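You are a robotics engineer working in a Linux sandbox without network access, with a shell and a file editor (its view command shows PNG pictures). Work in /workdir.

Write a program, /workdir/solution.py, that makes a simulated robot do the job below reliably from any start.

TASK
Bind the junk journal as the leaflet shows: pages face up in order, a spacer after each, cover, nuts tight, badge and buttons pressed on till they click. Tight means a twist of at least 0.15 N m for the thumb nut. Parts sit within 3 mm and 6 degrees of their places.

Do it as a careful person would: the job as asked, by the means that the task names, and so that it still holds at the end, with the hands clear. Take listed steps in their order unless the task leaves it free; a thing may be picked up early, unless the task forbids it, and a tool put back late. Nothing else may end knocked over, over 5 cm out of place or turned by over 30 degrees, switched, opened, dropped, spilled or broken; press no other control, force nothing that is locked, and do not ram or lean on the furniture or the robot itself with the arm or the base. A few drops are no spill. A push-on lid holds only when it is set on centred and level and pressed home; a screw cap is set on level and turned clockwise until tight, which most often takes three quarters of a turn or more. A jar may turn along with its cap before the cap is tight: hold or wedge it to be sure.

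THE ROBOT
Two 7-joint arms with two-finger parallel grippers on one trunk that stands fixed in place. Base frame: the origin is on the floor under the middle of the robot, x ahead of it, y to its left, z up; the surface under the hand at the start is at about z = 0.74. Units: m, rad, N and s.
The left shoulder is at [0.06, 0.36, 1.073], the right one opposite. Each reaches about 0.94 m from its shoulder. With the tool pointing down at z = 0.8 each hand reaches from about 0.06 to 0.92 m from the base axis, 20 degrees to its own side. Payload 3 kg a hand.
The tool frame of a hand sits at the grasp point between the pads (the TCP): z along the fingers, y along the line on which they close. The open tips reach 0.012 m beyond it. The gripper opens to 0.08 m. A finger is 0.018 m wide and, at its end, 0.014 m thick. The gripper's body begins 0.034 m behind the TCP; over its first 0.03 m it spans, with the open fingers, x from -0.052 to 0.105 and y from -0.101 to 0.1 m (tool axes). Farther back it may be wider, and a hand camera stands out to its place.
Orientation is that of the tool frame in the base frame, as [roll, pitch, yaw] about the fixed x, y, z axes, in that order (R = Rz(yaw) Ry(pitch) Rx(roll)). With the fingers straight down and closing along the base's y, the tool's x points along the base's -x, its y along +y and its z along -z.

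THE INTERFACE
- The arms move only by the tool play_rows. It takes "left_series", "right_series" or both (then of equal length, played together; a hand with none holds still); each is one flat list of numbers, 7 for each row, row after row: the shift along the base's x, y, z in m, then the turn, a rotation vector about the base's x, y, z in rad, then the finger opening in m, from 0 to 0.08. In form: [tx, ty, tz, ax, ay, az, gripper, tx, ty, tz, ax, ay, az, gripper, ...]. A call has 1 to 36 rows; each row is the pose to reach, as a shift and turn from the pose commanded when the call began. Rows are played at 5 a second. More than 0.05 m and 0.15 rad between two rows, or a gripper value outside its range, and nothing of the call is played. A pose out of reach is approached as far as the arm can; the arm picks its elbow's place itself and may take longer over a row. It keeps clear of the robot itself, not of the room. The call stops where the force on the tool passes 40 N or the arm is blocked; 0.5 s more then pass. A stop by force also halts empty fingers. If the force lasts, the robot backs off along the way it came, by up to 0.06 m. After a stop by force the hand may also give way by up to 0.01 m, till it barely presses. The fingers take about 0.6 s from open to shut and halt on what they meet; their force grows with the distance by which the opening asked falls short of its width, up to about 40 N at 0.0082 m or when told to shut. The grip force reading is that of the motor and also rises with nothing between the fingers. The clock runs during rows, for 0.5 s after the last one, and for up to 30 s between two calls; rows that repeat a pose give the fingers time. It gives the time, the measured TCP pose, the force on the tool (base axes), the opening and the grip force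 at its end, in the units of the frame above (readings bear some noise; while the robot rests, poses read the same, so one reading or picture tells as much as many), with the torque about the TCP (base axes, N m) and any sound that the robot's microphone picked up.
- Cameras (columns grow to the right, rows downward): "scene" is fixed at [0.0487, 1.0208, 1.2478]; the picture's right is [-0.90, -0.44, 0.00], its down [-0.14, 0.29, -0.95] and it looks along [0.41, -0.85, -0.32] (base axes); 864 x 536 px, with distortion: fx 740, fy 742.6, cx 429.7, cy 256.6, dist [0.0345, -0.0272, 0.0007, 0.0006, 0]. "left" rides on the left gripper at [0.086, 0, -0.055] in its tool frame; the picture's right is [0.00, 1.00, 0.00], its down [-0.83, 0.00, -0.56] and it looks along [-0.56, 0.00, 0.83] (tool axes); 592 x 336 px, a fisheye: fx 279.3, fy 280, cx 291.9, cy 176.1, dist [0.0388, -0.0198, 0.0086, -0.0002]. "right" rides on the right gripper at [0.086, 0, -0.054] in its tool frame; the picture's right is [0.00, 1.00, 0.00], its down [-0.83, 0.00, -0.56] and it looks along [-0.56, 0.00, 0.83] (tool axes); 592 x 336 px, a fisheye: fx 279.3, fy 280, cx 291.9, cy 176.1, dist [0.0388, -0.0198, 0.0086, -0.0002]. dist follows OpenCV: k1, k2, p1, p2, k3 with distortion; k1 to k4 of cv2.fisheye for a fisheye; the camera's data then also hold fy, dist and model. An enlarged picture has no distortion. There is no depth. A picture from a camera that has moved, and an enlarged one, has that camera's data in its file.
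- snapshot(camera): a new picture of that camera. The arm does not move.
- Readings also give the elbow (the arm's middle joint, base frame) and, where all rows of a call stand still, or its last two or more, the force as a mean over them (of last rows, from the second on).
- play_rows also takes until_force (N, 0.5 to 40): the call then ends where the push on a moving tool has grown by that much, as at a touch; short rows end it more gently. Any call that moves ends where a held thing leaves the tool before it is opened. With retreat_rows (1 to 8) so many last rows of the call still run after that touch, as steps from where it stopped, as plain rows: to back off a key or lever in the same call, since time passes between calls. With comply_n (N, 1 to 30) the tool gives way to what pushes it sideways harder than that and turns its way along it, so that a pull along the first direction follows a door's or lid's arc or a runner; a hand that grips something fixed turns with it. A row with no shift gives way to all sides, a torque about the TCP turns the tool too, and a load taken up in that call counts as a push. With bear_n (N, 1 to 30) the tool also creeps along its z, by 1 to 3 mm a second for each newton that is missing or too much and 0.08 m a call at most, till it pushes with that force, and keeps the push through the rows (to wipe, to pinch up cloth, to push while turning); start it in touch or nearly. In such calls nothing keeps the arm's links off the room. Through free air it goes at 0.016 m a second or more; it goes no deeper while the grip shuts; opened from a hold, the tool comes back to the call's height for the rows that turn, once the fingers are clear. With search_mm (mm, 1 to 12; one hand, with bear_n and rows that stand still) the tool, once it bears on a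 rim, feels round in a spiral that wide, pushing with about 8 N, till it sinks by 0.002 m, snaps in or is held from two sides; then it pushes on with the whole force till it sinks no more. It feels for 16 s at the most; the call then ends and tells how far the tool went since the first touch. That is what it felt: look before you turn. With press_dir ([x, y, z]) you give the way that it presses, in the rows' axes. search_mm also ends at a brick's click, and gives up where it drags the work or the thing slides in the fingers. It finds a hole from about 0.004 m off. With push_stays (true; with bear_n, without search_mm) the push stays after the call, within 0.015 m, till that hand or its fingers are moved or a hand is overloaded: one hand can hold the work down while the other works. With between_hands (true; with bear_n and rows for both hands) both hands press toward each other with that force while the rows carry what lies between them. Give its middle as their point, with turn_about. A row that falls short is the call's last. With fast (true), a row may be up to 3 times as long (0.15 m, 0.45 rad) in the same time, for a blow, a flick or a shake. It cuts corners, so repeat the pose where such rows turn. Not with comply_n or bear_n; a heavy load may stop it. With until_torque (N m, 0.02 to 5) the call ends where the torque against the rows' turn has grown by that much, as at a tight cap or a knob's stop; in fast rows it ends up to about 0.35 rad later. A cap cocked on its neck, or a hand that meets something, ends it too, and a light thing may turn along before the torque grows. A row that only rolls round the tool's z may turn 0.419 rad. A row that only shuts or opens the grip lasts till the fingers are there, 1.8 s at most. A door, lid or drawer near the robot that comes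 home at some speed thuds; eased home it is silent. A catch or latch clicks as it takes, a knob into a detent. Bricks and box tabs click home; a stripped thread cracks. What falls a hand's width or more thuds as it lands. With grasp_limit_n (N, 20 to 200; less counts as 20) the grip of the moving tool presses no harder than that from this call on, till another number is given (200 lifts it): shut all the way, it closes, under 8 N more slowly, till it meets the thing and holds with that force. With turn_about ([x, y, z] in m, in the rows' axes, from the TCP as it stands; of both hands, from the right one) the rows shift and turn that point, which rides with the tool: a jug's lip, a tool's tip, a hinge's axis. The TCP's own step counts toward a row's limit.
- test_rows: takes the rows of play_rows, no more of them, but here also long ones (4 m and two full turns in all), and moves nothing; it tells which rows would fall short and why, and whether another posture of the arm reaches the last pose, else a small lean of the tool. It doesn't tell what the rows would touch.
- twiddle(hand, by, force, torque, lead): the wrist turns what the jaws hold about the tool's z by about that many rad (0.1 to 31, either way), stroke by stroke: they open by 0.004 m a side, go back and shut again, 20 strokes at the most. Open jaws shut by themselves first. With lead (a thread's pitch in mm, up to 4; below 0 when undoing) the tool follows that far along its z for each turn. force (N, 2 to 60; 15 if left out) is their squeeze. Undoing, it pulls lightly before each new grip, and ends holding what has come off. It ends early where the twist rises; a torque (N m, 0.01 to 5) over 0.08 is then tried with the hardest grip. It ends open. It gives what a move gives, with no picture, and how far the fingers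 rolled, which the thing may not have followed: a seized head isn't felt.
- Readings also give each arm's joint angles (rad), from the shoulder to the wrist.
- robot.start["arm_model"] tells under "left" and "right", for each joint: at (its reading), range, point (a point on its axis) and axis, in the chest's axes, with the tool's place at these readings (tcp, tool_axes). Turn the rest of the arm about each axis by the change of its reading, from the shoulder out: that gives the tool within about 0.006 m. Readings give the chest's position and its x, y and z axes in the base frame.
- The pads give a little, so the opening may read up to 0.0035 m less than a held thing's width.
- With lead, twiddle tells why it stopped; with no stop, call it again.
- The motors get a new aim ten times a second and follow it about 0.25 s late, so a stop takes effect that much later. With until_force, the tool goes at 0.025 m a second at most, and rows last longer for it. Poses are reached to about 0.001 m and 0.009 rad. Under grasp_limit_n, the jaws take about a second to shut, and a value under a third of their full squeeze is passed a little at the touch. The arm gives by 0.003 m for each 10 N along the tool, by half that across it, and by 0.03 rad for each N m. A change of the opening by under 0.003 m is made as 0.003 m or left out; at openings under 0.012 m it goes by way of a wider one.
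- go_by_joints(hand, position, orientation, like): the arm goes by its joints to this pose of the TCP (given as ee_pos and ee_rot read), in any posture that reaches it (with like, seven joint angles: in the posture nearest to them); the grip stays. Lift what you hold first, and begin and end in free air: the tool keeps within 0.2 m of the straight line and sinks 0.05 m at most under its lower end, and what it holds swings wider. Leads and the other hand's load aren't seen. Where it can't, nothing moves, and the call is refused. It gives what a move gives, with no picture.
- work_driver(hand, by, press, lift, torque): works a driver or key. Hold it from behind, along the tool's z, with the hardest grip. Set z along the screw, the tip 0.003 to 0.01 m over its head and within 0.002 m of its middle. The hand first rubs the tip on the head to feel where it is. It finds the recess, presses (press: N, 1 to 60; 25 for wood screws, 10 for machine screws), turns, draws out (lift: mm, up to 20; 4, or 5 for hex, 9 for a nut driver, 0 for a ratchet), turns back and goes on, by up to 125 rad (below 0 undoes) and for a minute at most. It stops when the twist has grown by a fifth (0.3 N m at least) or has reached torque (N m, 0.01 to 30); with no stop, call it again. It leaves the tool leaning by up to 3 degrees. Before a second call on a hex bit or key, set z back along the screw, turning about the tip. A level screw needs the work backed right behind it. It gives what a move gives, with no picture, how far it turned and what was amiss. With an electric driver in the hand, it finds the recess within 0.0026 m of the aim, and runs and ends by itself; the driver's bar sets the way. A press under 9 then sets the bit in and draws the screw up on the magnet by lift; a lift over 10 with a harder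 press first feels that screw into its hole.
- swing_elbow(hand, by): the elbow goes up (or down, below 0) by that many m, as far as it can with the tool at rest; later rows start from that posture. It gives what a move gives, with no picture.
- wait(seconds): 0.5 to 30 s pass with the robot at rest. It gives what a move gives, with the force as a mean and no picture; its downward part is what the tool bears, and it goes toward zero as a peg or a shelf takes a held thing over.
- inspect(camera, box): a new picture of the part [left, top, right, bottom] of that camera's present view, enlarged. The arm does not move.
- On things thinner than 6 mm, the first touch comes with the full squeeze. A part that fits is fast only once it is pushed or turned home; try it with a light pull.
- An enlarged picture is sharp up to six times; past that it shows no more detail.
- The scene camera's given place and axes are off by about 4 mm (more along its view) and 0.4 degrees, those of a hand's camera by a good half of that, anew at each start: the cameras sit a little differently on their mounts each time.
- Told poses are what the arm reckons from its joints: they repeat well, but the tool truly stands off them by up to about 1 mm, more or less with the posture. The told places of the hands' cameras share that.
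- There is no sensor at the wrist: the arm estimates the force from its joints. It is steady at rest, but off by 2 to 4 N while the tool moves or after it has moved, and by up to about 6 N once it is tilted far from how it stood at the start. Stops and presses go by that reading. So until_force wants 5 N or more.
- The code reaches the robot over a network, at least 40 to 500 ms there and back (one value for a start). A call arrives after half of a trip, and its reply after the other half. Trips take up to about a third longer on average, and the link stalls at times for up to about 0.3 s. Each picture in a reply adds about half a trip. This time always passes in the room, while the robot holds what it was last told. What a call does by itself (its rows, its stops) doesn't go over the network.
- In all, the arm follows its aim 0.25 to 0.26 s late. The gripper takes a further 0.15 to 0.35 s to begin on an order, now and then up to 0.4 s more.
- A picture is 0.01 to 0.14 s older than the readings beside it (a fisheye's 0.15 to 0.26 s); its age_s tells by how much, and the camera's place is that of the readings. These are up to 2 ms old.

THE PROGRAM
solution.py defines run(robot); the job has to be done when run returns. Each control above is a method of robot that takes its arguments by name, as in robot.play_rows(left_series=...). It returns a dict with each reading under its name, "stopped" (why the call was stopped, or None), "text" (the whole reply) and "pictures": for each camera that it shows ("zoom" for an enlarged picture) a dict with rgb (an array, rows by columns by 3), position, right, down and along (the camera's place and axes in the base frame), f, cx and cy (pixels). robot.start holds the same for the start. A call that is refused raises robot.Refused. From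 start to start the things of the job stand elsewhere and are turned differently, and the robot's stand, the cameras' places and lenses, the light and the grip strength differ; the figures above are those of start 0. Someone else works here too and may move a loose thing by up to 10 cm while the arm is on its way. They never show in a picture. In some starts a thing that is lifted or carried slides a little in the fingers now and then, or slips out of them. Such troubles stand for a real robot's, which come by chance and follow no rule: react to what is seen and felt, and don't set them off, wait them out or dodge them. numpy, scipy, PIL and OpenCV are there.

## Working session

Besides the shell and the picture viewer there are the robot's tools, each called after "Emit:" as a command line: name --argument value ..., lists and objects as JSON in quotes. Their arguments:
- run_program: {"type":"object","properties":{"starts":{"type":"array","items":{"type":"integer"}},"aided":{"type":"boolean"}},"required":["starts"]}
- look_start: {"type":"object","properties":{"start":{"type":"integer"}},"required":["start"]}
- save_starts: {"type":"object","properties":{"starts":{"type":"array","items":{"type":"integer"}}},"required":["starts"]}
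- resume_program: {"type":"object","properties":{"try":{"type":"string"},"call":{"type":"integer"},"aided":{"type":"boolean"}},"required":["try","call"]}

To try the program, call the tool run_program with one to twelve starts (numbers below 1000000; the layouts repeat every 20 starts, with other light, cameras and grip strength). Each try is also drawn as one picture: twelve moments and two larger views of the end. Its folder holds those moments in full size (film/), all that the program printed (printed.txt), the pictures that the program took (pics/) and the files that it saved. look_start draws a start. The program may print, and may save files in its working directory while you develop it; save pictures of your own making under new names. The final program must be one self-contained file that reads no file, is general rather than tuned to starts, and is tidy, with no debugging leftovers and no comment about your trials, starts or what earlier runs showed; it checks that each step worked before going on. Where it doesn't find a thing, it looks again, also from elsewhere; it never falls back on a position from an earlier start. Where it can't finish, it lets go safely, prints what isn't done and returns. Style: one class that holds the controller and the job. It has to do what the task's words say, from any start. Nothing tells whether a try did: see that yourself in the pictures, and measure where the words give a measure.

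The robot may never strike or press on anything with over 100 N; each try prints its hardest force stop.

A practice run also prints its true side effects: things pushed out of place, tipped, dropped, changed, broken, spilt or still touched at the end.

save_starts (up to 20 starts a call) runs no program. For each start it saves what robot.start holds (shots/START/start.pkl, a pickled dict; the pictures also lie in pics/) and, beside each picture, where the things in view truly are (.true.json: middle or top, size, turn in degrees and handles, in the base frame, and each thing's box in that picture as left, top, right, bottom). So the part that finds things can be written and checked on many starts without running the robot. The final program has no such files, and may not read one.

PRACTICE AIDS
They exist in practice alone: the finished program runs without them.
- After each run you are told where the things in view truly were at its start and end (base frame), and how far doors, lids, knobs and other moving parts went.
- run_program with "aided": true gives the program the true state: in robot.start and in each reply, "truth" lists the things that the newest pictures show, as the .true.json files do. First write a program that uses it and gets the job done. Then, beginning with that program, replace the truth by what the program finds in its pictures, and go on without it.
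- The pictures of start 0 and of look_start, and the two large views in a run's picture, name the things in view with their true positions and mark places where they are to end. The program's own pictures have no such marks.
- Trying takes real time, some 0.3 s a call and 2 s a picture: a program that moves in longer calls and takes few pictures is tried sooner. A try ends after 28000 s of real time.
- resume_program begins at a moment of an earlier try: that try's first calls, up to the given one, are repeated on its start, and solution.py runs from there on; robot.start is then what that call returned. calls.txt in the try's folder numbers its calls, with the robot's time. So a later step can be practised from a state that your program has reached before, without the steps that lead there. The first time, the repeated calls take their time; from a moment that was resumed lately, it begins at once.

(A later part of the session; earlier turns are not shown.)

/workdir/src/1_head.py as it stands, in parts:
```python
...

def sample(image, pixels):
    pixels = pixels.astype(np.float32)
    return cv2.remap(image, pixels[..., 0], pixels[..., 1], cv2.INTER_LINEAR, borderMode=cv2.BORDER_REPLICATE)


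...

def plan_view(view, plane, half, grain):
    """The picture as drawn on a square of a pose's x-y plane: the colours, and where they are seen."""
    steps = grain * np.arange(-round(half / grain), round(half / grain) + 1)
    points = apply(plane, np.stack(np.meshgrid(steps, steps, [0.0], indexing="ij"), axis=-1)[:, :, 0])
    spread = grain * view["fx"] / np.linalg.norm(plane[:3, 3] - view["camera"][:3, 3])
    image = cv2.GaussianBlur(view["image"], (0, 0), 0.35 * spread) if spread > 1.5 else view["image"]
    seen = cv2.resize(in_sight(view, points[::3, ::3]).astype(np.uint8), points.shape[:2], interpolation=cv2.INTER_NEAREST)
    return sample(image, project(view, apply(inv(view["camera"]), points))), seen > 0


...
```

```bash
cd /workdir && cat src/3_job.py
```

```text
    # ------------------------------------------------------------ finding parts

    def book(self):
        """The frame of the back cover with its posts."""
        return self.jig @ self.play_in_jig

    def hand_for(self, spot):
        hands = ["left", "right"] if apply(inv(self.jig), spot)[1] > 95 else ["right", "left"]
        return next((hand for hand in hands if apart(pose(*spot), pose(*SHOULDER[hand])) < 785), hands[0])

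    def look(self, spot):
        """An enlarged picture of the table round a spot, from above."""
        self.aim(spot, 380, yaw_of(self.jig))
        return self.close_up([spot + (x, y, 0) for x, y in box(0, 0, 170, 170)])

    def loose_parts(self, view, kind, spot):
        """The names and poses of the parts of a kind that lie round a spot, those of the book left out."""
        parts = []
        for score, where in sightings(view, kind, np.r_[spot[:2], self.table], 170):
            x, y, _ = apply(inv(self.jig), where[:3, 3])
            names = [name for name in COLOURS if kind_of(name) == kind and has_colour(view, name, where)]
            self.note("  sighting", kind, names, score, six_of(inv(self.jig) @ where))
            if names and x < 200 and (abs(x) > 72 or abs(y) > 40):
                parts.append((names[0], where))
        return parts

    def find(self, name, mistaken):
        """Looks where such a part was seen, then all over the table; gives the picture and the part's pose."""
        kind = kind_of(name)
        first = {"page": (50, 200), "cover": (50, -200), "spacer": (-140, 200)}.get(kind, (-110, -110))
        sweep = sorted(((x, y, 0) for x in (-140, 50) for y in range(-460, 461, 230)),
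                       key=lambda spot: np.hypot(spot[0] - first[0], spot[1] - first[1]))
        sweep = list(apply(self.jig, sweep + [(-45, y, 0) for y in range(-345, 346, 230)]))
        for _ in range(25):
            if not self.hints[name] and not sweep:
                break
            spot = (self.hints[name] or sweep).pop(0)
            self.use(self.hand_for(spot))
            view = self.look(spot)
            parts = [(other, where) for other, where in self.loose_parts(view, kind, spot)
                     if sum(apart(where, wrong) < 10 for wrong in mistaken) < 2]
            near = [where for other, where in parts if other == name and apart(where, pose(*spot)) < 110
                    and self.hand_for(where[:3, 3]) == self.hand][:1]
            for other, where in parts:
                hints = [hint for hint in self.hints[other] if apart(where, pose(*hint)) > 20]
                self.hints[other] = hints if near and where is near[0] else hints + [at_height(where, self.table)[:3, 3]]
            if near:
                return view, near[0]
        raise Unfinished("the %s was not found" % name)

    def pin_down(self, name, view, where):
        """The pose of a part that was seen from above, from a second picture close by; None if it isn't there."""
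        kind = kind_of(name)
        close = self.close_up_of(kind, where, margin=12)
        turns = [0] if is_round(kind) else np.arange(-3, 3.1, 0.75)
        guesses = [guess for rise in (0, -4, 4) for guess in turned(along_sight(view, kind, where, where[2, 3] + rise), turns)]
        guess, share = locate(close, kind, guesses, 6, slack_of(kind, lean=0.05 if is_long(kind) else 0.01))
        if not is_long(kind):
            height = min(np.arange(self.table, self.table + 25, 0.5), key=lambda z: apart(
                along_sight(view, kind, where, z), along_sight(close, kind, guess, z)))
            guess = along_sight(close, kind, guess, self.table if height < self.table + 3 else height)
            guess, share = fit([close], kind, guess, slack_of(kind, height=0.05, lean=0.01))
        self.note("pinned", name, share, six_of(inv(where) @ guess))
        if share < 0.65 or (kind == "page" and not has_colour(close, name, guess)):
            return None
        return levelled(guess) if lean_of(guess) < 0.02 else guess

    def find_leaflet(self, view, where):
        """Notes the nearest long straight edge behind a part that lies far back."""
        x, y, _ = apply(inv(self.jig), where[:3, 3])
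        if x > 75:
            lines = distinct(matches(view, "foot", turned(self.jig @ pose(max(x, 115) + 80, y), range(-20, 21)), 65, 1.0), 40, 10)
            feet = [inv(self.jig) @ line for score, line in lines if score > 0.55] + [pose(x + 140, y)]
            self.leaflet = max(feet, key=lambda foot: apply(inv(foot), [x, y, 0])[0])
            self.note("leaflet", six_of(self.leaflet), lines[0][0])

    # ------------------------------------------------------------ taking parts

    def headroom(self, tool, opening=80.0):
        """How far the gripper stays from the book and the blocks round it, and from the leaflet that leans behind."""
        points = np.vstack([BODY] + [(FINGER + [0, opening / 2, 0]) * [1, side, 1] for side in (-1, 1)])
        x, y, z = apply(inv(self.book()) @ tool, points).T
        radius = POST_RADIUS if self.stack_top < POST_TOP - 12 else 12.0
        gaps = [np.maximum([abs(x) - 68, abs(y) - 28, z - self.stack_top], 0),
                np.maximum([abs(x) - 26, abs(y + 9) - 15, z - self.stack_top - 5], 0)]
        gaps += [np.maximum([abs(x - at_x) - half_x, abs(y - at_y) - half_y, z - BLOCK_TOP], 0) for at_x, at_y, half_x, half_y in BLOCKS]
        gaps += [np.maximum([np.hypot(x - post_x, y - post_y) - radius, z - POST_TOP - 3], 0) for post_x, post_y in POSTS]
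        x, _, z = apply(inv(self.jig @ self.leaflet) @ tool, BODY).T
        return min(np.linalg.norm(gap, axis=0).min() for gap in gaps), np.min(0.5 * z - x)

    def choose_grip(self, name, view, where, blocked):
        """The grip with most room: the tool's pose on the part, the width there, and whether the part can be fitted so."""
        kind = kind_of(name)
        self.find_leaflet(view, where)
        clutter = clutter_round(view, kind, where)
        best, best_cost = None, np.inf
        for jaws, width, ready, price in grips_of(name):
            fingers = apply(jaws, [(x, side * y, 0) for x in range(-10, 11, 2) for y in width / 2 + np.arange(1, 20, 2)
                                   for side in (-1, 1)])
            price += (30 if is_long(kind) else 100) * sample(clutter, fingers[None, :, 1::-1] + 100).mean()
            price += 30 * sum(np.linalg.norm((where @ jaws - other)[:2, 3]) < 15 and abs(width - other_width) < 9
                              and abs(wrap(yaw_of(inv(other) @ where @ jaws), 0, np.pi)) < 0.45 for other, other_width in blocked)
            for pitch in (0.0, -0.35, 0.35):
                grip = jaws @ pose(-4 * np.sign(pitch), 0, 5.5 * abs(pitch), 0, pitch) @ pose(z=TIP) @ DOWN
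                to_book, to_leaflet = self.headroom(where @ grip, width + 8)
                cost = (price + (0 if ready and not pitch else 10 if is_long(kind) else 7) + 8 * abs(pitch)
                        + 0.7 * abs(self.heading(where @ grip) - yaw_of(self.jig))
                        + 0.2 * max(0, 10 - to_book) + 0.15 * max(0, 10 - to_leaflet))
                if cost < best_cost and to_book > (1 if is_long(kind) else 4) and in_reach(self.hand, where @ grip):
                    best, best_cost = (grip, width, ready and not pitch), cost
        self.note("grip", best and (six_of(best[0] @ DOWN), best[1:]), best_cost)
        return best

    def free_place(self, kind):
        """A place on the bare table where a part has room for the fingers on both sides."""
        spot = apply(self.jig, [-150, -130 if self.hand == "right" else -60, 0])
        plane = pose(*spot, yaw_of(self.jig))
        view = self.look(spot)
        colours, seen = plan_view(view, plane, 170, 1.0)
        brightness = colours.sum(axis=2)
        clutter = clutter_map(view, plane, 170) + (~seen | (brightness < 0.5 * np.median(brightness[seen])))
        half_x, half_y = np.abs(SHAPES[kind]["outline"]).max(axis=0).astype(int) + (15, 32)
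        crowding = cv2.blur(clutter.astype(np.float32), (2 * half_y + 1, 2 * half_x + 1))
        places = [(crowding[170 + x, 170 + y] + 2e-5 * np.hypot(x, y), x, y) for x in range(-40, 61, 10) for y in range(-110, 111, 10)]
        for _, x, y in sorted(places):
            place = plane @ pose(x, y)
            tool = place @ pose(z=TIP) @ DOWN
            if in_reach(self.hand, tool) and min(self.headroom(tool)) > 25:
                return place
        raise Unfinished("there is no room to put the %s down" % kind)

    def close_on(self, kind, where, grip, width):
        """Goes down round a part and grips it; tells whether it is held."""
        goal = where @ grip
        self.settle(at_height(goal, max(goal[2, 3] + 15, self.table + TIP + 28)))
        left = self.lower(goal)
        self.note("  left over", left)
        if left > max(1.5, SHAPES[kind]["top"] - SHAPES[kind]["waist"] + SHAPES[kind]["bite"] - 2.6):
            return False
        if self.reading["stopped"]:
            self.lift(0.5)
        self.set_fingers(0.0)
        self.note("  width", self.width(), self.reading[self.hand + "_finger_force"])
        if not (0.6 * width if kind == "badge" else width - 4) < self.width() < width + 2:
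            self.set_fingers(width + 8)
            return False
        self.held, self.grip_width = inv(self.tool()) @ where, self.width()
        return True

    def release(self):
        """Opens the fingers a little and draws them off the part."""
        self.held = None
        self.set_fingers(min(self.width() + 8, 80.0))
        self.lift(12, pace=6.0)

    def put_down(self, name):
        """Lays the part in the hand on its resting place."""
        goal = self.resting_place @ inv(self.held)
        if not in_reach(self.hand, goal) or abs(wrap(self.heading(goal), yaw_of(self.jig))) > 3.2:
            goal = self.resting_place @ pose(yaw=0.8 * SIDE[self.hand]) @ inv(self.held)
        self.hints[name].insert(0, at_height(self.resting_place, self.table)[:3, 3])
        self.travel(pose(z=30) @ goal)
        self.lower(goal, force=6)
        self.release()

    def fetch(self, name):
        """Finds a part and takes it so that it can be fitted."""
        kind, blocked, mistaken, bench = kind_of(name), [], [], None
        for _ in range(12):
            view, where = self.find(name, mistaken)
            choice = self.choose_grip(name, view, where, blocked)
            if choice is None:
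                mistaken += [where, where]
                continue
            grip, width, ready = choice
            if not ready and bench is None:
                bench = self.free_place(kind)
            self.opening = width + 8
            above = pose(z=45) @ where @ grip
            self.travel(above)
            self.hints[name].insert(0, at_height(where, self.table)[:3, 3])
            if np.linalg.norm(six_of(inv(above) @ self.tool()) * [1, 1, 1, 50, 50, 50]) > 6:
                blocked.append((where @ grip @ DOWN, width))
                continue
            pinned = self.pin_down(name, view, where)
            if pinned is None:
                mistaken.append(where)
                continue
            if not self.close_on(kind, pinned, grip, width):
                blocked.append((pinned @ grip @ DOWN, width))
                self.move(above, pace=15.0)
                continue
            self.hints[name].pop(0)
            self.resting_place = pinned if ready else bench
            if is_round(kind) or kind == "spacer":
                turn = pose(yaw=round(yaw_of(grip @ DOWN) / np.pi) * np.pi if kind == "spacer" else yaw_of(grip @ DOWN))
                self.held, self.resting_place = self.held @ turn, self.resting_place @ (turn if ready else np.eye(4))
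            self.lift(15, pace=5.0)
            if ready:
                return
            self.put_down(name)
            blocked, bench = [], None
        raise Unfinished("the %s could not be picked up" % name)

    def measure_hold(self, kind):
        """Where the part sits in the fingers now; None if the picture doesn't tell."""
        view = self.close_up_of(kind, self.tool() @ self.held, margin=6 if is_long(kind) else 10)
        guess = view["tool"] @ self.held
        where, share = fit([view], kind, guess, slack_of(kind) if is_long(kind) else slack_of(kind, 2.0, 0.1, 0.03))
        if share < 0.92:
            guesses = [guess @ pose(z=drop, pitch=pitch) for drop in (0, 2, -2, -4) for pitch in np.radians(sorted(range(-18, 19, 3), key=abs))]
            other = locate(view, kind, guesses, 10, slack_of(kind) if is_long(kind) else slack_of(kind, 2.0, 1.0, 0.03))
            if clearness(view, kind, other[0]) > clearness(view, kind, where) + 0.04:
                where, share = other
        self.note("held", six_of(DOWN @ inv(view["tool"]) @ where) * [1, 1, 1, 57.3, 57.3, 57.3], share, clearness(view, kind, where))
        return inv(view["tool"]) @ where if share > 0.7 else None

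    def line_up(self, name, hover):
        """Brings the part in the hand to a pose, going by how it sits in the fingers; puts it down if that is askew."""
        kind = kind_of(name)
        high = at_height(hover, max(hover[2, 3], self.table + CARRY - TIP))
        if apart(self.tool() @ self.held, hover) > 10:
            self.travel(high @ inv(self.held))
        for look in range(3):
            before, held = self.held, self.measure_hold(kind)
            self.held = before if held is None else held
            if held is None or lean_of(held) > 0.15 or abs(held[0, 3]) > (16 if is_long(kind) else 6):
                self.put_down(name)
                return False
            change = np.linalg.norm(six_of(inv(before) @ held) * [1, 1, 1, 40, 40, 40])
            if look and change < 0.5 and np.linalg.norm((self.tool() @ held - hover)[:3, 3]) < 0.6:
                break
            self.settle(hover @ inv(held))
        return True

    # ------------------------------------------------------------ fitting parts

    def is_seen(self, name, place):
        """Looks at the book from above, notes where its posts stand, and tells whether the part lies at its place."""
        kind = kind_of(name)
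        self.move(at_height(self.tool(), max(self.tool()[2, 3], self.table + POST_TOP + 18)), pace=20.0, rest=0)
        self.opening = 80.0
        self.travel(self.jig @ OVERLOOK)
        if is_long(kind):
            view = self.close_up(apply(self.book(), [(x, y, z) for x, y in box(0, 0, 74, 34) for z in (self.stack_top, POST_TOP)]))
            posts, share = fit([view], "posts", self.book(), (0.5, 0.5, 1e-3, 1e-5, 1e-5, 0.005), reach=1.0)
            self.note("posts", six_of(inv(self.jig) @ posts), share)
            if share > 0.7:
                self.play_in_jig = levelled(inv(self.jig) @ posts)
        else:
            view = self.close_up_of(kind, self.book() @ place)
        where, share = fit([view], kind, self.book() @ place, (0.3, 0.3, 0.2, 0.002, 0.002, 0.004), reach=0.8)
        error = six_of(inv(self.book() @ place) @ where)
        self.note("seen?", name, error * [1, 1, 1, 57.3, 57.3, 57.3], share, clearness(view, kind, where))
        return share > 0.65 and np.linalg.norm(error[:3]) < 2 and (kind != "page" or has_colour(view, name, where))

    def is_fitted(self, name, place):
        """Whether the part is at its place: by sight, and where that leaves doubt by a light press on the spine."""
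        kind = kind_of(name)
        if kind != "spacer" and self.is_seen(name, place):
            return True
        if not is_long(kind):
            return False
        if apart(self.tool(), self.book()) > 25:
            self.travel(self.jig @ OVERLOOK)
        rise = self.feel(self.book() @ pose(y=SPINE + 2, z=place[2, 3] + SHAPES[kind]["top"] - 0.5))
        return abs(rise) < (2.5 if kind == "spacer" else 1.4)

    def set_on_posts(self, name, place, least_tips):
        """Lowers the part in the hand over the posts, as far as it goes with the fingertips least_tips over its place."""
        for _ in range(4):
            seat = self.book() @ place
            if not self.line_up(name, at_height(seat, self.table + POST_TOP + 5)):
                return False
            goal = seat @ inv(self.held)
            self.lower(at_height(goal, max(goal[2, 3] + 0.3, seat[2, 3] + least_tips + TIP)), force=8 if is_long(kind_of(name)) else 6)
            height = (self.tool() @ self.held)[2, 3] - self.table
            self.note("  down at", height, place[2, 3])
            if height < POST_TOP - 3.5:
                return True
            self.lift(7, pace=4.0)
        self.put_down(name)
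        return False

    def thread(self, name, place):
        """Slides the page, spacer or cover in the hand down the posts; the fingers stay over the ornament below."""
        if self.set_on_posts(name, place, 6.0 if name == "spacer" else 0.3):
            self.release()

    def screw_on(self, name, place):
        """Sets the nut in the hand on its post and turns it until it is tight."""
        twist = min(TWIST, TWIST_PER_GRIP * self.reading[self.hand + "_finger_force"])
        if not self.set_on_posts(name, place, 0.0):
            return
        self.held = None
        self.set_fingers(34.0)
        stops = 0
        for _ in range(12):
            # The fingertips pass over the button's stud.
            self.settle(pose(*(self.book() @ place)[:3, 3], yaw_of(self.tool() @ DOWN)) @ pose(z=7.0 + TIP) @ DOWN)
            self.reading = self.robot.twiddle(hand=self.hand, by=3.0 if stops else 10.0, force=40, torque=twist, lead=0.8)
            self.opening = self.width()
            self.note("  twiddle", twist, six_of(inv(self.book() @ place) @ self.tool() @ DOWN), self.reading["text"].split("fingers rolled")[-1].replace("\n", " ")[:90])
            stops += "twist" in str(self.reading["stopped"]) or "too hard" in str(self.reading["stopped"])
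            if stops == 2:
                break
        self.release()
        if stops < 2 or not self.is_seen(name, place):
            raise Unfinished("the nut did not come down tight")

    def press_on(self, name, place):
        """Presses the badge or button in the hand onto its stud until it clicks."""
        for _ in range(4):
            seat = self.book() @ place
            if not self.line_up(name, pose(z=11) @ seat):
                return
            self.heard = ""
            self.lower(seat @ inv(self.held), force=6)
            self.note("  down at", six_of(inv(seat) @ self.tool() @ self.held))
            for force in (12, 21, 30):
                if "snap" not in self.heard:
                    self.play([self.tool()] * 8, bear_n=force)
                    self.note("  pressed", force, six_of(inv(seat) @ self.tool() @ self.held), self.heard)
            if "snap" in self.heard:
                self.release()
                return
            self.lift(8, pace=4.0)
        self.put_down(name)

    def add(self, name, place, method):
        """Fetches a part and fits it by the method, until it is found at its place."""
        for _ in range(7):
            self.note("=====", name)
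            try:
                self.fetch(name)
                method(name, place)
            except Slipped:
                self.note("SLIPPED", six_of(inv(self.jig) @ self.tool() @ DOWN), self.reading["stopped"])
                self.hints[name].insert(0, at_height(self.tool(), self.table)[:3, 3])
                self.release()
            if apart(self.tool(), self.book() @ place) < 70 and self.is_fitted(name, place):
                return
        raise Unfinished("the %s could not be fitted" % name)

    def steps(self):
        """The parts in the leaflet's order: name, place on the book, method."""
        height = BACK_TOP
        for name in [name for page in PAGE_ORDER for name in (page, "spacer")] + ["cover"]:
            yield name, pose(0, SPINE if name == "spacer" else 0, height), self.thread
            height += SHAPES[kind_of(name)]["top"]
        for x, y in POSTS:
            yield "nut", pose(x, y, height), self.screw_on
        yield "badge", pose(*BADGE_STUD, height), self.press_on
        for x, y in BUTTON_STUDS:
            # Turned so, the fingers pass between the nut and the badge.
            yield "button", pose(x, y, height, -0.87 * np.sign(x)), self.press_on

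    def bind(self):
        steps = list(self.steps())
        try:
            self.find_jig()
            for hand in ("right", "left"):
                self.calibrate(hand)
            while steps:
                name, place, method = steps[0]
                self.add(name, place, method)
                if method == self.thread:
                    self.stack_top = place[2, 3] + SHAPES[kind_of(name)]["top"]
                steps.pop(0)
            print("The journal is bound.")
        except (Unfinished, self.robot.Refused) as trouble:
            print("Stopped: %s. Not fitted: %s." % (trouble, ", ".join(step[0] for step in steps)))
            with contextlib.suppress(Slipped):
                if self.held is not None:
                    self.put_down(steps[0][0])
        self.park()


def run(robot):
    Binder(robot).bind()
```

```bash
cd /workdir && sed -n 236,275p src/1_head.py && for f in dev/hooks.py dev/ed.py dev/dropper.py dev/t_drop.py dev/lib.py dev/lost.py dev/log.sh dev/show.py dev/names.py; do echo "## $f"; cat $f; done
```

```text
def edges_of(kind, eye):
    """The edges of a shape that are turned to eye (in its frame)."""
    shape = SHAPES[kind]
    edges = np.vstack([shape["edges"], np.reshape(shape["rounded"](eye), (-1, 12))]) if "rounded" in shape else shape["edges"]
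    sight = eye - edges[:, :3]
    facing = np.maximum((sight * edges[:, 6:9]).sum(axis=1), (sight * edges[:, 9:]).sum(axis=1))
    return edges[facing > 0.1 * np.linalg.norm(sight, axis=1)]


def middle_of(kind, where):
    return apply(where, [0, 0, SHAPES[kind]["top"] / 2])


def posed(kind, middle, rotation):
    return pose(*middle) @ rotation @ pose(z=-SHAPES[kind]["top"] / 2)


def attitudes(kind, yaws, tilts):
    """A part turned by each of yaws and tipped by each of tilts (degrees): a long one about its length, others any way."""
    sides = circle(0, 0, 1, 2 if is_long(kind) else 12 if is_round(kind) else 8)
    return [pose(yaw=yaw) @ nudge([0, 0, 0, *(np.radians(tilt) * side), 0])
            for tilt in tilts for side in sides[:None if tilt % 180 else 1] for yaw in np.radians(yaws)]


def grips_of(name):
    """The ways to grip a part: the pose between the fingertips, the width, whether it can be fitted so, and a price."""
    kind = kind_of(name)
    shape = SHAPES[kind]
    for turn in np.radians(range(0, 360, 180 if is_long(kind) else 10)):
        across = np.array(shape["outline"]) @ (-np.sin(turn), np.cos(turn))
        for shift in {"page": (0, -10, 10, -45, 45), "cover": (0, -10, 10, -45, 45), "spacer": (0, -50, 50)}.get(kind, (0,)):
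            ready = abs(shift) < 12 and (turn == 0 or kind == "spacer" or is_round(kind))
            jaws = pose(yaw=turn) @ pose(shift, (across.max() + across.min()) / 2, shape["waist"] - shape["bite"])
            yield jaws, np.ptp(across), ready, 0.12 * abs(shift)
    if name in ORNAMENTS:
        for quarter in range(4):
            yield pose(*BADGE_STUD, shape["top"] + 1, quarter * np.pi / 2), ORNAMENTS[name][1 - quarter % 2], False, 1 + 2 * (quarter % 2)


## dev/hooks.py

# ======== development hooks
import pickle as _pk, time as _time
np.set_printoptions(precision=2, suppress=True, linewidth=200)
_LOG = open('log.txt', 'w'); _VIEWS = []
def _note(self, *a):
    print('[%.0f v%d]' % (self.reading['t'], len(_VIEWS) - 1), *[round(float(x), 2) if isinstance(x, (float, np.floating)) else x for x in a], file=_LOG, flush=True)
Binder.note = _note
def p6(T): return np.r_[T[:3, 3], np.degrees(Rotation.from_matrix(T[:3, :3]).as_euler('xyz'))]
_vo = Binder.view_of
def _view_of(self, picture):
    v = _vo(self, picture); hand = self.hand
    if picture is not self.lenses[hand]:
        v['n'] = len(_VIEWS); _VIEWS.append(1)
        _pk.dump({**{k: x for k, x in v.items() if k != 'image'}, 'jpg': cv2.imencode('.webp', picture['rgb'], [cv2.IMWRITE_WEBP_QUALITY, 98])[1], 'hand': hand, 'table': self.table, 'jig': self.jig, 'stack_top': self.stack_top}, open('v%03d.pkl' % v['n'], 'wb'))
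    return v
Binder.view_of = _view_of
_fit = fit; _FITS = open('fits.pkl', 'wb')
def fit(views, kind, guess, slack, *a, **k):
    w, s = _fit(views, kind, guess, slack, *a, **k)
    _pk.dump(([v['n'] for v in views], kind, guess, slack, w, s), _FITS); _FITS.flush()
    return w, s
_play = Binder.play
def _play2(self, tools, **o):
    hand = self.hand
    try: return _play(self, tools, **o)
    finally:
        r = self.reading; stop = r['stopped']
        if (stop and 'changed by as much' not in stop) or r.get('heard'): self.note('  PLAY', hand, o, p6(inv(self.jig if self.jig is not None else np.eye(4)) @ self.tool() @ DOWN), 'F', r[hand + '_ft_force'], 'w', self.width(), str(stop)[:200], r.get('heard'))
Binder.play = _play2
## dev/ed.py
def sub(f, a, b, n=1):
    s=open(f).read(); assert s.count(a)>=1, (f,a); open(f,'w').write(s.replace(a,b) if n==0 else s.replace(a,b,n))
def between(f, a, b, new):
    s=open(f).read(); i=s.index(a); j=s.index(b,i); open(f,'w').write(s[:i]+new+s[j:])
H,C,J='/workdir/src/1_head.py','/workdir/src/2_ctrl.py','/workdir/src/3_job.py'
## dev/dropper.py

# ======== emulated slips
import random as _rnd
class Dropper:
    def __init__(self, robot, binder): self.robot, self.b, self.rows = robot, binder, None
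    def __getattr__(self, k): return getattr(self.robot, k)
    def play_rows(self, **o):
        key = self.b.hand + '_series'; s = list(o[key]); n = len(s) // 7
        if self.b.held is None or 'until_force' in o or 'bear_n' in o: 
            if self.b.held is not None: self.rows = None
            return self.robot.play_rows(**o)
        if self.rows is None or self.rows >= n:
            if self.rows is not None: self.rows -= n
            return self.robot.play_rows(**o)
        k = self.rows; self.rows = None; s = (s + s[-7:] * 4)[:7 * (k + 4)]
        for i in range(k, k + 4): s[7 * i + 6] = min(0.08, self.b.width() / 1000 + 0.006)
        self.robot.play_rows(**{key: s})
        return self.robot.play_rows(**{key: [0.0] * 21})
def truth_of(b):
    return [t for t in b.reading.get('truth', [])]
## dev/t_drop.py
NAMES = {'nut': 'thumb nut', 'button': 'bone button', 'badge': 'mask badge', 'spacer': 'spacer strip', 'cover': 'front cover'}
def run(robot):
    b = Binder(robot); D = b.robot = Dropper(robot, b); _rnd.seed(float(robot.start['right_ee_pos'][0]))
    b.find_jig()
    for hand in ('right', 'left'): b.calibrate(hand)
    steps = list(b.steps()); log = open('drops.pkl', 'wb')
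    g = b.tool() @ pose(z=-300); r = robot.test_rows(left_series=[0, 0, 0.05, 0, 0, 0, 0.08, 0.7, 0, 0, 0, 0, 0, 0.08]); print({k: v for k, v in r.items() if k != 'pictures'})
    r = robot.test_rows(left_series=[0, 0, 0.05, 0, 0, 0, 0.08]); print({k: v for k, v in r.items() if k != 'pictures'})
    def stay(name, place):
        if b.set_on_posts(name, place, 0.0): b.release()
    for name, place, method in steps[:11][::1] + steps[11:]:
        kind = kind_of(name)
        if method == b.screw_on: method = stay
        try:
            for _ in range(1 if is_long(kind) else 3):
                b.note('=====', name); b.fetch(name); D.rows = _rnd.randint(2, 7) if _rnd.random() < 0.8 else _rnd.randint(8, 15)
                try: method(name, place); b.note('no drop'); break
                except Slipped: pass
                at = b.tool(); spot = at_height(at, b.table)[:3, 3]; b.note('SLIPPED', p6(inv(b.jig) @ at @ DOWN)); b.release()
                b.look(spot); n0 = len(_VIEWS) - 1
                T = robot.snapshot(camera=b.hand)['truth']; full = NAMES.get(name, name + ' page')
                mine = sorted([t for t in T if t['name'] == full], key=lambda t: np.hypot(*(np.array(t['centre'][:2]) * 1000 - spot[:2])))
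                if mine:
                    c = np.array(mine[0]['centre']) * 1000; b.note('TRUTH', name, apply(inv(b.jig), c), 'from slip', c[:2] - spot[:2], mine[0]['yaw'], 'tilt', mine[0]['tilt'], mine[0]['foot_top_z'])
                    b.hints[name].insert(0, np.r_[c[:2], b.table])
                    if mine[0]['tilt'] > 2 or c[2] > b.table + 10:
                        for turn in (0.8, -0.8):
                            b.aim(c, 220, yaw_of(b.jig) + turn, 0.3); b.close_up([c + (x, y, 0) for x, y in box(0, 0, *[85 if is_long(kind) else 40] * 2)])
                else: b.note('TRUTH none')
                _pk.dump((name, n0, len(_VIEWS) - 1, spot, T), log); log.flush()
                if not mine or (mine[0]['tilt'] > 8) or (abs(apply(inv(b.jig), c)[:2]) < (72, 40)).all():
                    if is_long(kind) and mine and b.is_fitted(name, place): b.stack_top = place[2, 3] + SHAPES[kind]['top']
                    raise Unfinished('awkward')
            else:
                b.fetch(name); method(name, pose(z=b.stack_top - place[2, 3]) @ place)
                if is_long(kind): b.stack_top += SHAPES[kind]['top']
        except (Unfinished, Slipped) as e:
            b.note('GAVE UP', repr(e))
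            if b.held is not None: b.release()
        for s in steps: s[1][2, 3] = b.stack_top
    b.park()
## dev/lib.py
import sys, glob, pickle
exec(''.join(open(f).read() for f in sorted(glob.glob('/workdir/src/*.py'))))
np.set_printoptions(precision=2, suppress=True, linewidth=200)
def p6(T): return np.r_[T[:3, 3], np.degrees(Rotation.from_matrix(T[:3, :3]).as_euler('xyz'))]
def loadv(run, n):
    v = pickle.load(open(f'/workdir/runs/{run}/v{n:03d}.pkl', 'rb')); v['rgb'] = cv2.imdecode(v['jpg'], 1); v['n'] = n
    v['image'] = cv2.GaussianBlur(v['rgb'].astype(np.float32), (0, 0), 0.7); return v
def fits(run):
    f = open(f'/workdir/runs/{run}/fits.pkl', 'rb'); out = []
    while True:
        try: out.append(pickle.load(f))
        except EOFError: return out
def draw(v, items=(), label=''):
    im = v['rgb'].copy()
    for kind, where in items:
        t = trace(v, kind, where, 0.25)
        if t is None: continue
        e, w = edge_errors(v, where, t)
        for u, a, b in zip(project(v, apply(inv(v['camera']) @ where, t[0])), e, w):
            cv2.circle(im, tuple((u * 8).round().astype(int)), 7, (0, 255, 255) if abs(a) < 0.3 and b > 0 else (255, 0, 255), -1, cv2.LINE_AA, 3)
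    im = np.ascontiguousarray(im[::-1, ::-1]); cv2.putText(im, f"{v['n']} {label}", (3, 16), 0, 0.55, (0, 255, 255), 1, cv2.LINE_AA)
    return im
def sheet(ims, out='/workdir/dev/v.png', cols=4, scale=0.75):
    H = max(i.shape[0] for i in ims); W = max(i.shape[1] for i in ims); cols = min(cols, len(ims))
    M = np.zeros((H * ((len(ims) + cols - 1) // cols), W * cols, 3), np.uint8)
    for k, i in enumerate(ims): M[H * (k // cols):H * (k // cols) + i.shape[0], W * (k % cols):W * (k % cols) + i.shape[1]] = i
    cv2.imwrite(out, cv2.resize(M, None, fx=scale, fy=scale, interpolation=cv2.INTER_AREA)[..., ::-1])
## dev/lost.py
exec(open('/workdir/dev/lib.py').read())
import time
from multiprocessing import Pool
NAMES = {'nut': 'thumb nut', 'button': 'bone button', 'badge': 'mask badge', 'spacer': 'spacer strip', 'cover': 'front cover'}
def drops():
    for r in sorted(glob.glob('/workdir/runs/019_*')):
        f=open(r+'/drops.pkl','rb')
        while True:
            try: yield (r.split('/')[-1],)+pickle.load(f)
            except EOFError: break
def tilt_of(w): return np.degrees(np.arccos(np.clip(w[2,2],-1,1)))
def job(d):
    run,name,n0,n1,spot,T=d; kind=kind_of(name); v=loadv(run,n0); out=[]
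    mine=[t for t in T if t['name']==NAMES.get(name,name+' page')]
    if not mine: return out
    t=min(mine,key=lambda t: np.hypot(*(np.array(t['centre'][:2])*1000-spot[:2]))); c=np.array(t['centre'])*1000
    if t['tilt']<3 or (kind=='spacer' and abs(apply(inv(v['jig']),c)[1]-19)<3): return out
    t0=time.time(); S=suspects(v,name,np.r_[spot[:2],v["table"]],170); t1=time.time()
    S=distinct([(s,along_sight(v,kind,w,c[2]-3)) for s,w in S],20,10)
    rank=[i for i,(s,w) in enumerate(S) if np.linalg.norm(middle_of(kind,w)[:2]-c[:2])<9]
    msg=f"{run[-3:]} v{n0} {name} tilt {t['tilt']} z {c[2]-v['table']:.0f} rank {rank[:1]} of {[round(s) for s,_ in S[:5]]} {[round(S[i][0]) for i in rank[:1]]} {t1-t0:.1f}s"
    ims=[]
    if rank and n1>n0 and 0:
        a,b=loadv(run,n0+1),loadv(run,n0+2); P=examine(a,kind,S[rank[0]][1],v['table']); t2=time.time()
        w,s=triangulate([a,b],kind,P[:6],v['table'])
        msg+=f" | one {tilt_of(P[0]):.0f} ev {evidence([a],kind,P[0]):.0f} two {tilt_of(w):.0f} err {(middle_of(kind,w)-c).round(0)} share {s:.2f} {t2-t1:.1f}s {time.time()-t2:.1f}s"
        if abs(tilt_of(w)-t['tilt'])>6 and not (kind=='spacer' and abs(180-tilt_of(w)-t['tilt'])<6) or s<0.6: msg+=' BAD'; ims=[draw(a,[(kind,w)],run[-3:]),draw(b,[(kind,w)],run[-3:])]
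    print(msg,flush=True); return ims
if __name__=='__main__':
    D=[d for d in drops() if len(sys.argv)<2 or kind_of(d[1]) in sys.argv[1:]]
    I=sum(Pool(2).map(job,D,1),[])
    if I: sheet(I[:20],cols=5,scale=0.5)
## dev/log.sh
#!/bin/bash
# log.sh run [grep pattern to keep] [width]
grep -v sighting /workdir/runs/$1/log.txt | sed 's/array//g; s/np.float64//g; s/np.True_/T/; s/np.False_/F/; s/  */ /g' | grep -E "${2:-.}" | cut -c1-${3:-150}
## dev/show.py
# show.py [scale=..] run:n,n,n-m ...
exec(open('/workdir/dev/lib.py').read())
ims = []; opt = dict(scale=0.75, cols=4, raw=0)
for a in sys.argv[1:]:
    if '=' in a: k, x = a.split('='); opt[k] = type(opt[k])(x); continue
    run, ns = a.split(':'); F = fits(run)
    for part in ns.split(','):
        lo, hi = (part.split('-') * 2)[:2]
        for n in range(int(lo), int(hi) + 1):
            f = [x for x in F if n in x[0]]; f = [] if opt['raw'] else sorted(f, key=lambda x: x[5])[-1:]
            ims.append(draw(loadv(run, n), [(x[1], x[4]) for x in f], run.split('_')[1] + ' ' + ' '.join(f'{x[1]} {x[5]:.2f}' for x in f)))
sheet(ims, cols=opt['cols'], scale=opt['scale'])
## dev/names.py
import ast, builtins, sys, symtable
src = open(sys.argv[1]).read(); tree = ast.parse(src); top = symtable.symtable(src, 'x', 'exec')
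known = {s.get_name() for s in top.get_symbols() if s.is_assigned() or s.is_imported() or s.is_namespace()} | set(dir(builtins))
used = set()
def walk(t):
    for s in t.get_symbols():
        if s.is_global() and s.is_referenced():
            used.add(s.get_name())
            if s.get_name() not in known: print('undefined', s.get_name(), 'in', t.get_name())
        if t.get_type() == 'function' and s.is_local() and not s.is_referenced() and s.get_name() not in ('_', 'self', '.0') and not any(
            s.get_name() in c.get_identifiers() for c in t.get_children()): print('unused local', s.get_name(), 'in', t.get_name())
    for c in t.get_children(): walk(c)
walk(top)
print('unused globals', sorted(known - set(dir(builtins)) - used))
cls = [n for n in tree.body if isinstance(n, ast.ClassDef) and n.name == 'Binder'][0]
meth = {n.name: n for n in cls.body if isinstance(n, ast.FunctionDef)}
attrs = [n for n in ast.walk(cls) if isinstance(n, ast.Attribute) and getattr(n.value, 'id', '') == 'self']
stored = {n.attr for n in attrs if isinstance(n.ctx, ast.Store)}; loaded = {n.attr for n in attrs if isinstance(n.ctx, ast.Load)}
print('unknown attrs', loaded - stored - set(meth), 'never read', (stored | set(meth)) - loaded)
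funcs = {n.name: n for n in tree.body if isinstance(n, ast.FunctionDef)}
for n in ast.walk(tree):
    if isinstance(n, ast.Call) and not any(isinstance(a, ast.Starred) for a in n.args):
        if isinstance(n.func, ast.Attribute) and getattr(n.func.value, 'id', '') == 'self' and n.func.attr in meth: f, k = meth[n.func.attr], 1
        elif isinstance(n.func, ast.Name) and n.func.id in funcs: f, k = funcs[n.func.id], 0
        else: continue
        most = len(f.args.args) - k; least = most - len(f.args.defaults)
        if (len(n.args) > most and not f.args.vararg) or len(n.args) + len(n.keywords) < least: print('bad call', f.name, 'line', n.lineno)
```

```bash
cd /workdir && ls runs | tail -40; du -sh runs; df -h . | tail -1; cat runs/018_start201/../018_start202/printed.txt | cut -c1-160 | head -120
```

```text
006_start5
007_start0
008_start0
009_start0
010_start0
011_start21
011_start29
011_start30
011_start32
011_start35
011_start39
012_start0
013_start0
014_start40
014_start50
015_start40
015_start50
016_start103
016_start105
016_start112
016_start119
017_start18
018_start201
018_start202
018_start204
018_start206
018_start207
018_start208
018_start209
018_start211
018_start213
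018_start214
018_start215
018_start218
019_start300
019_start302
019_start306
019_start308
019_start311
019_start315
2.1G	runs
/dev/vda        252G  3.6G   78G   5% /
The journal is bound.
```

```bash
cd /workdir && python3 - <<'E'
s=open('src/1_head.py').read()
i=s.index('def sample'); j=s.index('def plan_view'); print(s[i:j])
E
dev/log.sh 018_start202 . 140 | head -150; cat dev/layouts.py | head -30
```

```text
def sample(image, pixels):
    pixels = pixels.astype(np.float32)
    return cv2.remap(image, pixels[..., 0], pixels[..., 1], cv2.INTER_LINEAR, borderMode=cv2.BORDER_REPLICATE)


def in_sight(view, points):
    """Which points of the base frame lie in the picture and are not hidden by the gripper."""
    seen = apply(inv(view["camera"]), points)
    pixels = project(view, seen)
    height, width = view["image"].shape[:2]
    clear = (seen[..., 2] > 10) & ((pixels > 3) & (pixels < [width - 4, height - 4])).all(axis=-1)
    to_tool = inv(view["tool"])
    eye = apply(to_tool, view["camera"][:3, 3])
    rays = apply(to_tool, points) - eye + 1e-9
    half = view["opening"] / 2
    for side in (-1, 1):
        for corners in (((-10, half - 0.3, -6), (10, half + 15.5, 13)), ((-12, half + 7, -38), (12, half + 26, -5)),
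                        ((-24, -1, -90), (24, 104, -35))):
            steps = [(np.multiply(corner, (1, side, 1)) - eye) / rays for corner in corners]
            enter, leave = np.minimum(*steps).max(axis=-1), np.maximum(*steps).min(axis=-1)
            clear &= (enter > leave) | (enter > 0.99) | (leave < 0)
    return clear



[23 v6] calibrated right [ 1.55 2.44 -1.99 -1.5 2.16 0.04 3.01 2.54 -0.65 0.17 -0.02 -0.18] [530.18 -50.78 739.29 0. 0. -0. ] 0.13
[31 v6] touch 1.0
[54 v11] calibrated left [ 0.12 0.7 4.82 -0.43 -0.39 -0.53 0.42 0.23 0.08 -0.04 0.1 0.54] [530.49 -50.69 740.39 0. 0. -0. ] 0.34
[63 v11] touch -0.19
[64 v11] ===== blue
[68 v12] grip (([ 0., 0., 11., 0., 0., 0.]), ((56.0), True)) 0.55
[74 v13] pinned blue 0.83 1.0 [ 0.27 -0.51 -0.05 0. 0. 0.01]
[82 v13] left over -0.16
[84 v13] width 54.9 31.0
[88 v14] held [ 0.01 -0.71 -11.01 0.34 -0.09 0.18] 0.96 0.84
[94 v15] held [ -0. -0.71 -11.01 0.34 -0.09 0.17] 0.95 0.82
[99 v15] down at 21.3 20.0
[104 v16] posts [ 0.3 0.19 -0. -0. 0. 0. ] 0.88
[104 v16] seen? blue [-0.17 0.12 -0.17 -0.01 0.09 0.06] 0.8 0.64
[104 v16] ===== spacer
[108 v17] grip (([ 0., 0., 13., 0., 0., 0.]), ((14.0), True)) 6.23
[112 v18] pinned spacer 0.8 0.99 [-0.05 -1.14 0.31 0. 0.01 -0. ]
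[120 v18] left over 0.29
[122 v18] width 13.0 31.2
[127 v19] held [ -0.81 -0.72 -13.47 -0.29 0.36 -0.09] 0.98 0.83
[132 v20] held [ -0.8 -0.7 -13.49 -0.23 0.37 -0.05] 1.0 0.81
[138 v21] held [ -0.82 -0.7 -13.47 -0.22 0.38 -0.04] 0.98 0.81
[142 v21] down at 26.93 22.5
[151 v21] touch 0.19
[152 v21] ===== red
[177 v25] grip (([ 0., 0., 11., 0., 0., 0.]), ((56.0), True)) 0.8
[184 v26] pinned red 0.81 0.98 [-0.28 -0.4 -0.11 -0. 0. -0.01]
[192 v26] left over 0.62
[194 v26] width 54.9 31.5
[198 v27] held [ -0.46 -0.49 -11.52 -0.3 0.35 -0.06] 0.97 0.84
[204 v28] held [ -0.46 -0.47 -11.52 -0.3 0.37 -0.06] 0.95 0.82
[209 v29] held [ -0.46 -0.47 -11.51 -0.29 0.37 -0.06] 0.95 0.83
[213 v29] down at 29.58 28.5
[219 v30] posts [ 0.44 0.27 -0. -0. 0. 0. ] 0.85
[219 v30] seen? red [ 0.11 -0.47 -0.23 0.17 0.02 -0.02] 0.85 0.65
[219 v30] ===== spacer
[226 v31] grip (([ 0., 0., 13., 0., 0., 0.]), ((14.0), True)) 2.15
[231 v32] pinned spacer 0.73 0.98 [-0.23 -0.74 -0.07 0. 0. -0. ]
[239 v32] left over 0.48
[241 v32] width 13.0 31.4
[246 v33] held [ -0.13 -0.7 -13.3 -0.06 -0.33 -0.22] 0.99 0.83
[251 v34] held [ -0.12 -0.7 -13.31 -0.11 -0.32 -0.14] 0.99 0.83
[255 v34] down at 35.69 31.0
[264 v34] touch -0.32
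[265 v34] ===== yellow
[268 v35] grip (([ 0., 0., 11., 0., 0., 0.]), ((56.0), True)) 0.55
[274 v36] pinned yellow 0.79 0.99 [-0.5 -0.51 -0.02 0. 0. 0. ]
[282 v36] left over -0.09
[284 v36] width 54.9 31.2
[288 v37] held [ 0.16 -0.72 -10.99 -0.3 0.07 0.38] 0.96 0.83
[294 v38] held [ 0.16 -0.73 -11.01 -0.32 0.07 0.37] 0.95 0.82
[298 v38] down at 38.39 37.0
[303 v39] posts [ 0.5 0.12 -0. -0. 0. -0. ] 0.92
[303 v39] seen? yellow [ 0.37 -0.07 -0.27 0.12 0.1 0.28] 0.82 0.64
[303 v39] ===== spacer
[307 v40] grip (([ 0., 0., 13., 0., 0., 0.]), ((14.0), True)) 1.83
[311 v41] pinned spacer 0.79 0.99 [-0.23 -0.73 0.12 0. 0. -0. ]
[318 v41] left over -0.22
[320 v41] width 13.0 31.0
[324 v42] held [ -0.9 -0.69 -12.97 0.03 0.03 0.05] 0.99 0.82
[330 v43] held [ -0.91 -0.69 -12.97 0.06 0.04 0.03] 1.0 0.81
[333 v43] down at 43.83 39.5
[342 v43] touch -0.1
[343 v43] ===== green
[346 v44] grip (([ 0., 0., 11., 0., 0., 0.]), ((56.0), True)) 3.33
[352 v45] pinned green 0.81 1.0 [-0.1 -0.87 -0.02 0. 0. 0. ]
[360 v45] left over -0.38
[362 v45] width 54.9 31.3
[367 v46] held [ -0.48 -0.74 -10.36 -1.17 0.1 0.18] 0.96 0.84
[372 v47] held [ -0.49 -0.76 -10.35 -1.16 0.1 0.16] 0.93 0.82
[374 v48] held [ -0.49 -0.76 -10.35 -1.2 0.09 0.16] 0.93 0.82
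[377 v48] down at 48.25 45.5
[383 v49] posts [ 0.43 0.28 -0. -0. 0. -0. ] 0.88
[383 v49] seen? green [ 0.66 0.26 -0.58 0.09 0.07 0.27] 0.86 0.7
[383 v49] ===== spacer
[386 v50] grip (([ 0., 0., 13., 0., 0., 0.]), ((14.0), True)) 4.07
[390 v51] pinned spacer 0.79 0.99 [-0.04 -0.34 0.07 -0. 0. -0. ]
[398 v51] left over 0.49
[400 v51] width 13.0 30.9
[404 v52] held [ -0.13 -0.72 -13.45 -0.29 0.02 0.01] 0.99 0.83
[410 v53] held [ -0.16 -0.7 -13.43 -0.14 0.03 -0. ] 0.99 0.82
[415 v54] held [ -0.14 -0.7 -13.45 -0.14 0.01 -0. ] 0.99 0.82
[418 v54] down at 53.05 48.0
[427 v54] touch -0.42
[428 v54] ===== purple
[475 v61] grip (([ 0., 0., 11., 0., 0., 0.]), ((56.0), True)) 1.48
[481 v62] pinned purple 0.82 1.0 [-0.16 -0.16 -0.05 -0. 0. -0.01]
[489 v62] left over -0.45
[491 v62] width 54.9 30.8
[496 v63] held [ 0.21 -0.47 -10.6 -0.87 -0.14 0.4 ] 0.98 0.85
[501 v64] held [ 0.22 -0.49 -10.6 -0.85 -0.13 0.39] 0.96 0.82
[505 v65] held [ 0.21 -0.5 -10.61 -0.75 -0.1 0.39] 0.96 0.83
[508 v65] down at 56.19 54.0
[513 v66] posts [ 0.42 0.39 -0. -0. 0. 0. ] 0.9
[513 v66] seen? purple [-0.48 -0.34 -0.91 0.22 0.1 -0.19] 0.9 0.71
[513 v66] ===== spacer
[520 v67] grip (([ 0., 0., 13., 0., 0., 0.]), ((14.0), True)) 0.49
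[524 v68] pinned spacer 0.77 0.99 [-0.88 -0.68 0.43 -0. 0. -0. ]
[528 v68] left over 0.28
[530 v68] width 13.0 30.8
[535 v69] held [ -0.31 -0.72 -13.55 -0.47 0.36 -0.16] 0.99 0.83
[540 v70] held [ -0.29 -0.73 -13.56 -0.59 0.34 -0.1 ] 0.99 0.8
[543 v70] down at 60.54 56.5
[551 v70] touch -0.3
[552 v70] ===== cover
[560 v71] grip (([ 0., 0., 11., 0., 0., 0.]), ((56.0), True)) 1.13
[564 v72] pinned cover 0.83 0.96 [-0.47 0.27 -0.05 -0. 0. 0. ]
[572 v72] left over 0.04
[574 v72] width 54.9 31.2
[578 v73] held [ 0.28 -0.49 -11.09 -0.64 0.25 0.05] 0.94 0.81
[584 v74] held [ 0.27 -0.49 -11.08 -0.69 0.24 0.05] 0.93 0.8
[587 v74] down at 64.32 62.5
[592 v75] posts [ 0.38 0.43 -0. -0. 0. -0. ] 0.83
[592 v75] seen? cover [ 0.71 -0.02 -1.33 0.35 0.11 0.13] 0.9 0.76
[592 v75] ===== nut
[595 v76] grip (([ 0. , 0. , 17.5 , 0. , 0. , -0.17]), ((22.314761237255098), True)) 0.34
[599 v77] pinned nut 0.7 0.97 [-0.29 0.46 0. 0. 0. 0. ]
[607 v77] left over 0.05
[608 v77] width 22.0 30.3
[613 v78] held [ -0.77 -0.48 -17.81 -0.1 -0.18 0. ] 0.98 0.75
[619 v79] held [ -0.79 -0.47 -17.81 0.02 -0.1 0. ] 1.0 0.74
[623 v79] down at 70.39 66.5
[669 v79] twiddle 0.24 [-0.2 0.03 17.81 -0. 0. -0.58] : 10.001 strokes: 5
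[714 v79] twiddle 0.24 [-0.2 -0.77 17.71 -0.01 0. -1.16] : 10.001 strokes: 4
[767 v79] twiddle 0.24 [-0.6 -0.07 18.91 -0. -0.01 1.4 ] : 10.001 strokes: 5
[810 v79] twiddle 0.24 [-0.5 0.13 18.81 0.01 0. -0.04] : 8.151 strokes: 5 stopped: the twist at the wrist rose to the torque asked for
[827 v79] twiddle 0.24 [ 0.7 0.13 19.31 -0. 0. -0.15] : 0.035 strokes: 2 stopped: the twist at the wrist rose to the torque asked for
[833 v80] seen? nut [-0.33 -0.47 -0.53 -0.01 0.08 0. ] 0.97 0.62
[836 v81] seen? nut [-0.29 -0.47 -0.38 -0.02 0.05 0. ] 0.95 0.62
[836 v81] ===== nut
[842 v83] grip (([ 0. , 0. , 17.5 , 0. , 0. , -0.35]), ((22.314761237255098), True)) 0.32
[845 v84] pinned nut 0.13 0.0 [-2.81 -0.43 -5. 0. 0. 0. ]
[849 v85] grip (([-0. , 0. , 17.5, 0. , 0. , 1.4]), ((22.314761237255098), True)) 1.19
[854 v86] pinned nut 0.87 1.0 [-0.04 -0.76 -5. 0. 0. 0. ]
[862 v86] left over 0.29
[864 v86] width 21.4 30.9
[870 v87] held [ 1.52 -0.41 -18.39 0.15 0.1 -0.08] 0.99 0.77
[875 v88] held [ 1.55 -0.38 -18.36 0.17 -0.15 -0.08] 1.0 0.76
[877 v89] held [ 1.48 -0.36 -18.33 0.3 -0.02 -0.08] 0.99 0.76
[881 v89] down at 70.38 66.5
[928 v89] twiddle 0.25 [-0.2 -0.03 18.81 -0. 0.01 -0.58] : 10.001 strokes: 5
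[973 v89] twiddle 0.25 [-0.6 0.27 17.51 0. 0.01 -1.16] : 10.001 strokes: 4
[1026 v89] twiddle 0.25 [-0.2 -0.03 17.91 -0. 0. 1.4 ] : 10.001 strokes: 5
[1069 v89] twiddle 0.25 [-0.2 -0.13 18.11 -0.01 0. 0.1 ] : 8.151 strokes: 5 stopped: the twist at the wrist rose to the torque asked for
[1086 v89] twiddle 0.25 [-0.5 0.17 18.91 -0. -0. -0.02] : 0.035 strokes: 2 stopped: the twist at the wrist rose to the torque asked for
[1092 v90] seen? nut [ 0.05 -0.44 -0.3 0.01 0.03 0. ] 1.0 0.7
[1095 v91] seen? nut [-0.06 -0.75 -0.37 0.02 0.04 0. ] 0.99 0.7
[1095 v91] ===== badge
[1098 v92] grip (([ 0. , 0. , 14. , 0. , 0. , 1.4]), ((46.08900284097133), False)) 7.12
[1105 v94] pinned badge 0.78 0.92 [ 0.38 -0.3 -0.02 -0. 0. -0.01]
import json,glob,numpy as np,cv2
def things(s):
    seen={}
    for f in glob.glob(f'/workdir/shots/{s}/**/*.true.json',recursive=True):
        d=json.load(open(f)); d = d if isinstance(d,list) else d.get('things',d)
        for t in d: seen[(t['name'],tuple(t['centre']))]=t
    return list(seen.values())
if __name__=='__main__':
    import matplotlib; matplotlib.use('Agg'); import matplotlib.pyplot as P
    fig,ax=P.subplots(figsize=(13,7))
    for s in range(20):
        T=things(s); sp=[t for t in T if 'spacer' in t['name']]; red=[t for t in T if 'red page' in t['name']]
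        sx=np.median([t['centre'][0] for t in sp])*1000 if sp else np.nan
        ys=sorted(t['centre'][1]*1000 for t in sp)
        jx=sx+125; jy=(ys[0]-125) if len(sp)==5 else np.nan
        print(s,len(T),len(sp),'jig',round(jx),jy,'L',np.hypot(jx-60,jy-360).round(),'R',np.hypot(jx-60,jy+360).round())
        for t in T:
            c={'thumb nut':'r','bone button':'g','mask badge':'b','spacer strip':'k'}.get(t['name'],'c')
            ax.plot(-(t['centre'][1]*1000-jy),t['centre'][0]*1000-jx,c+'o',ms=4)
    ax.set_aspect('equal'); ax.grid(); fig.savefig('dev/v.png',bbox_inches='tight',dpi=80)
```

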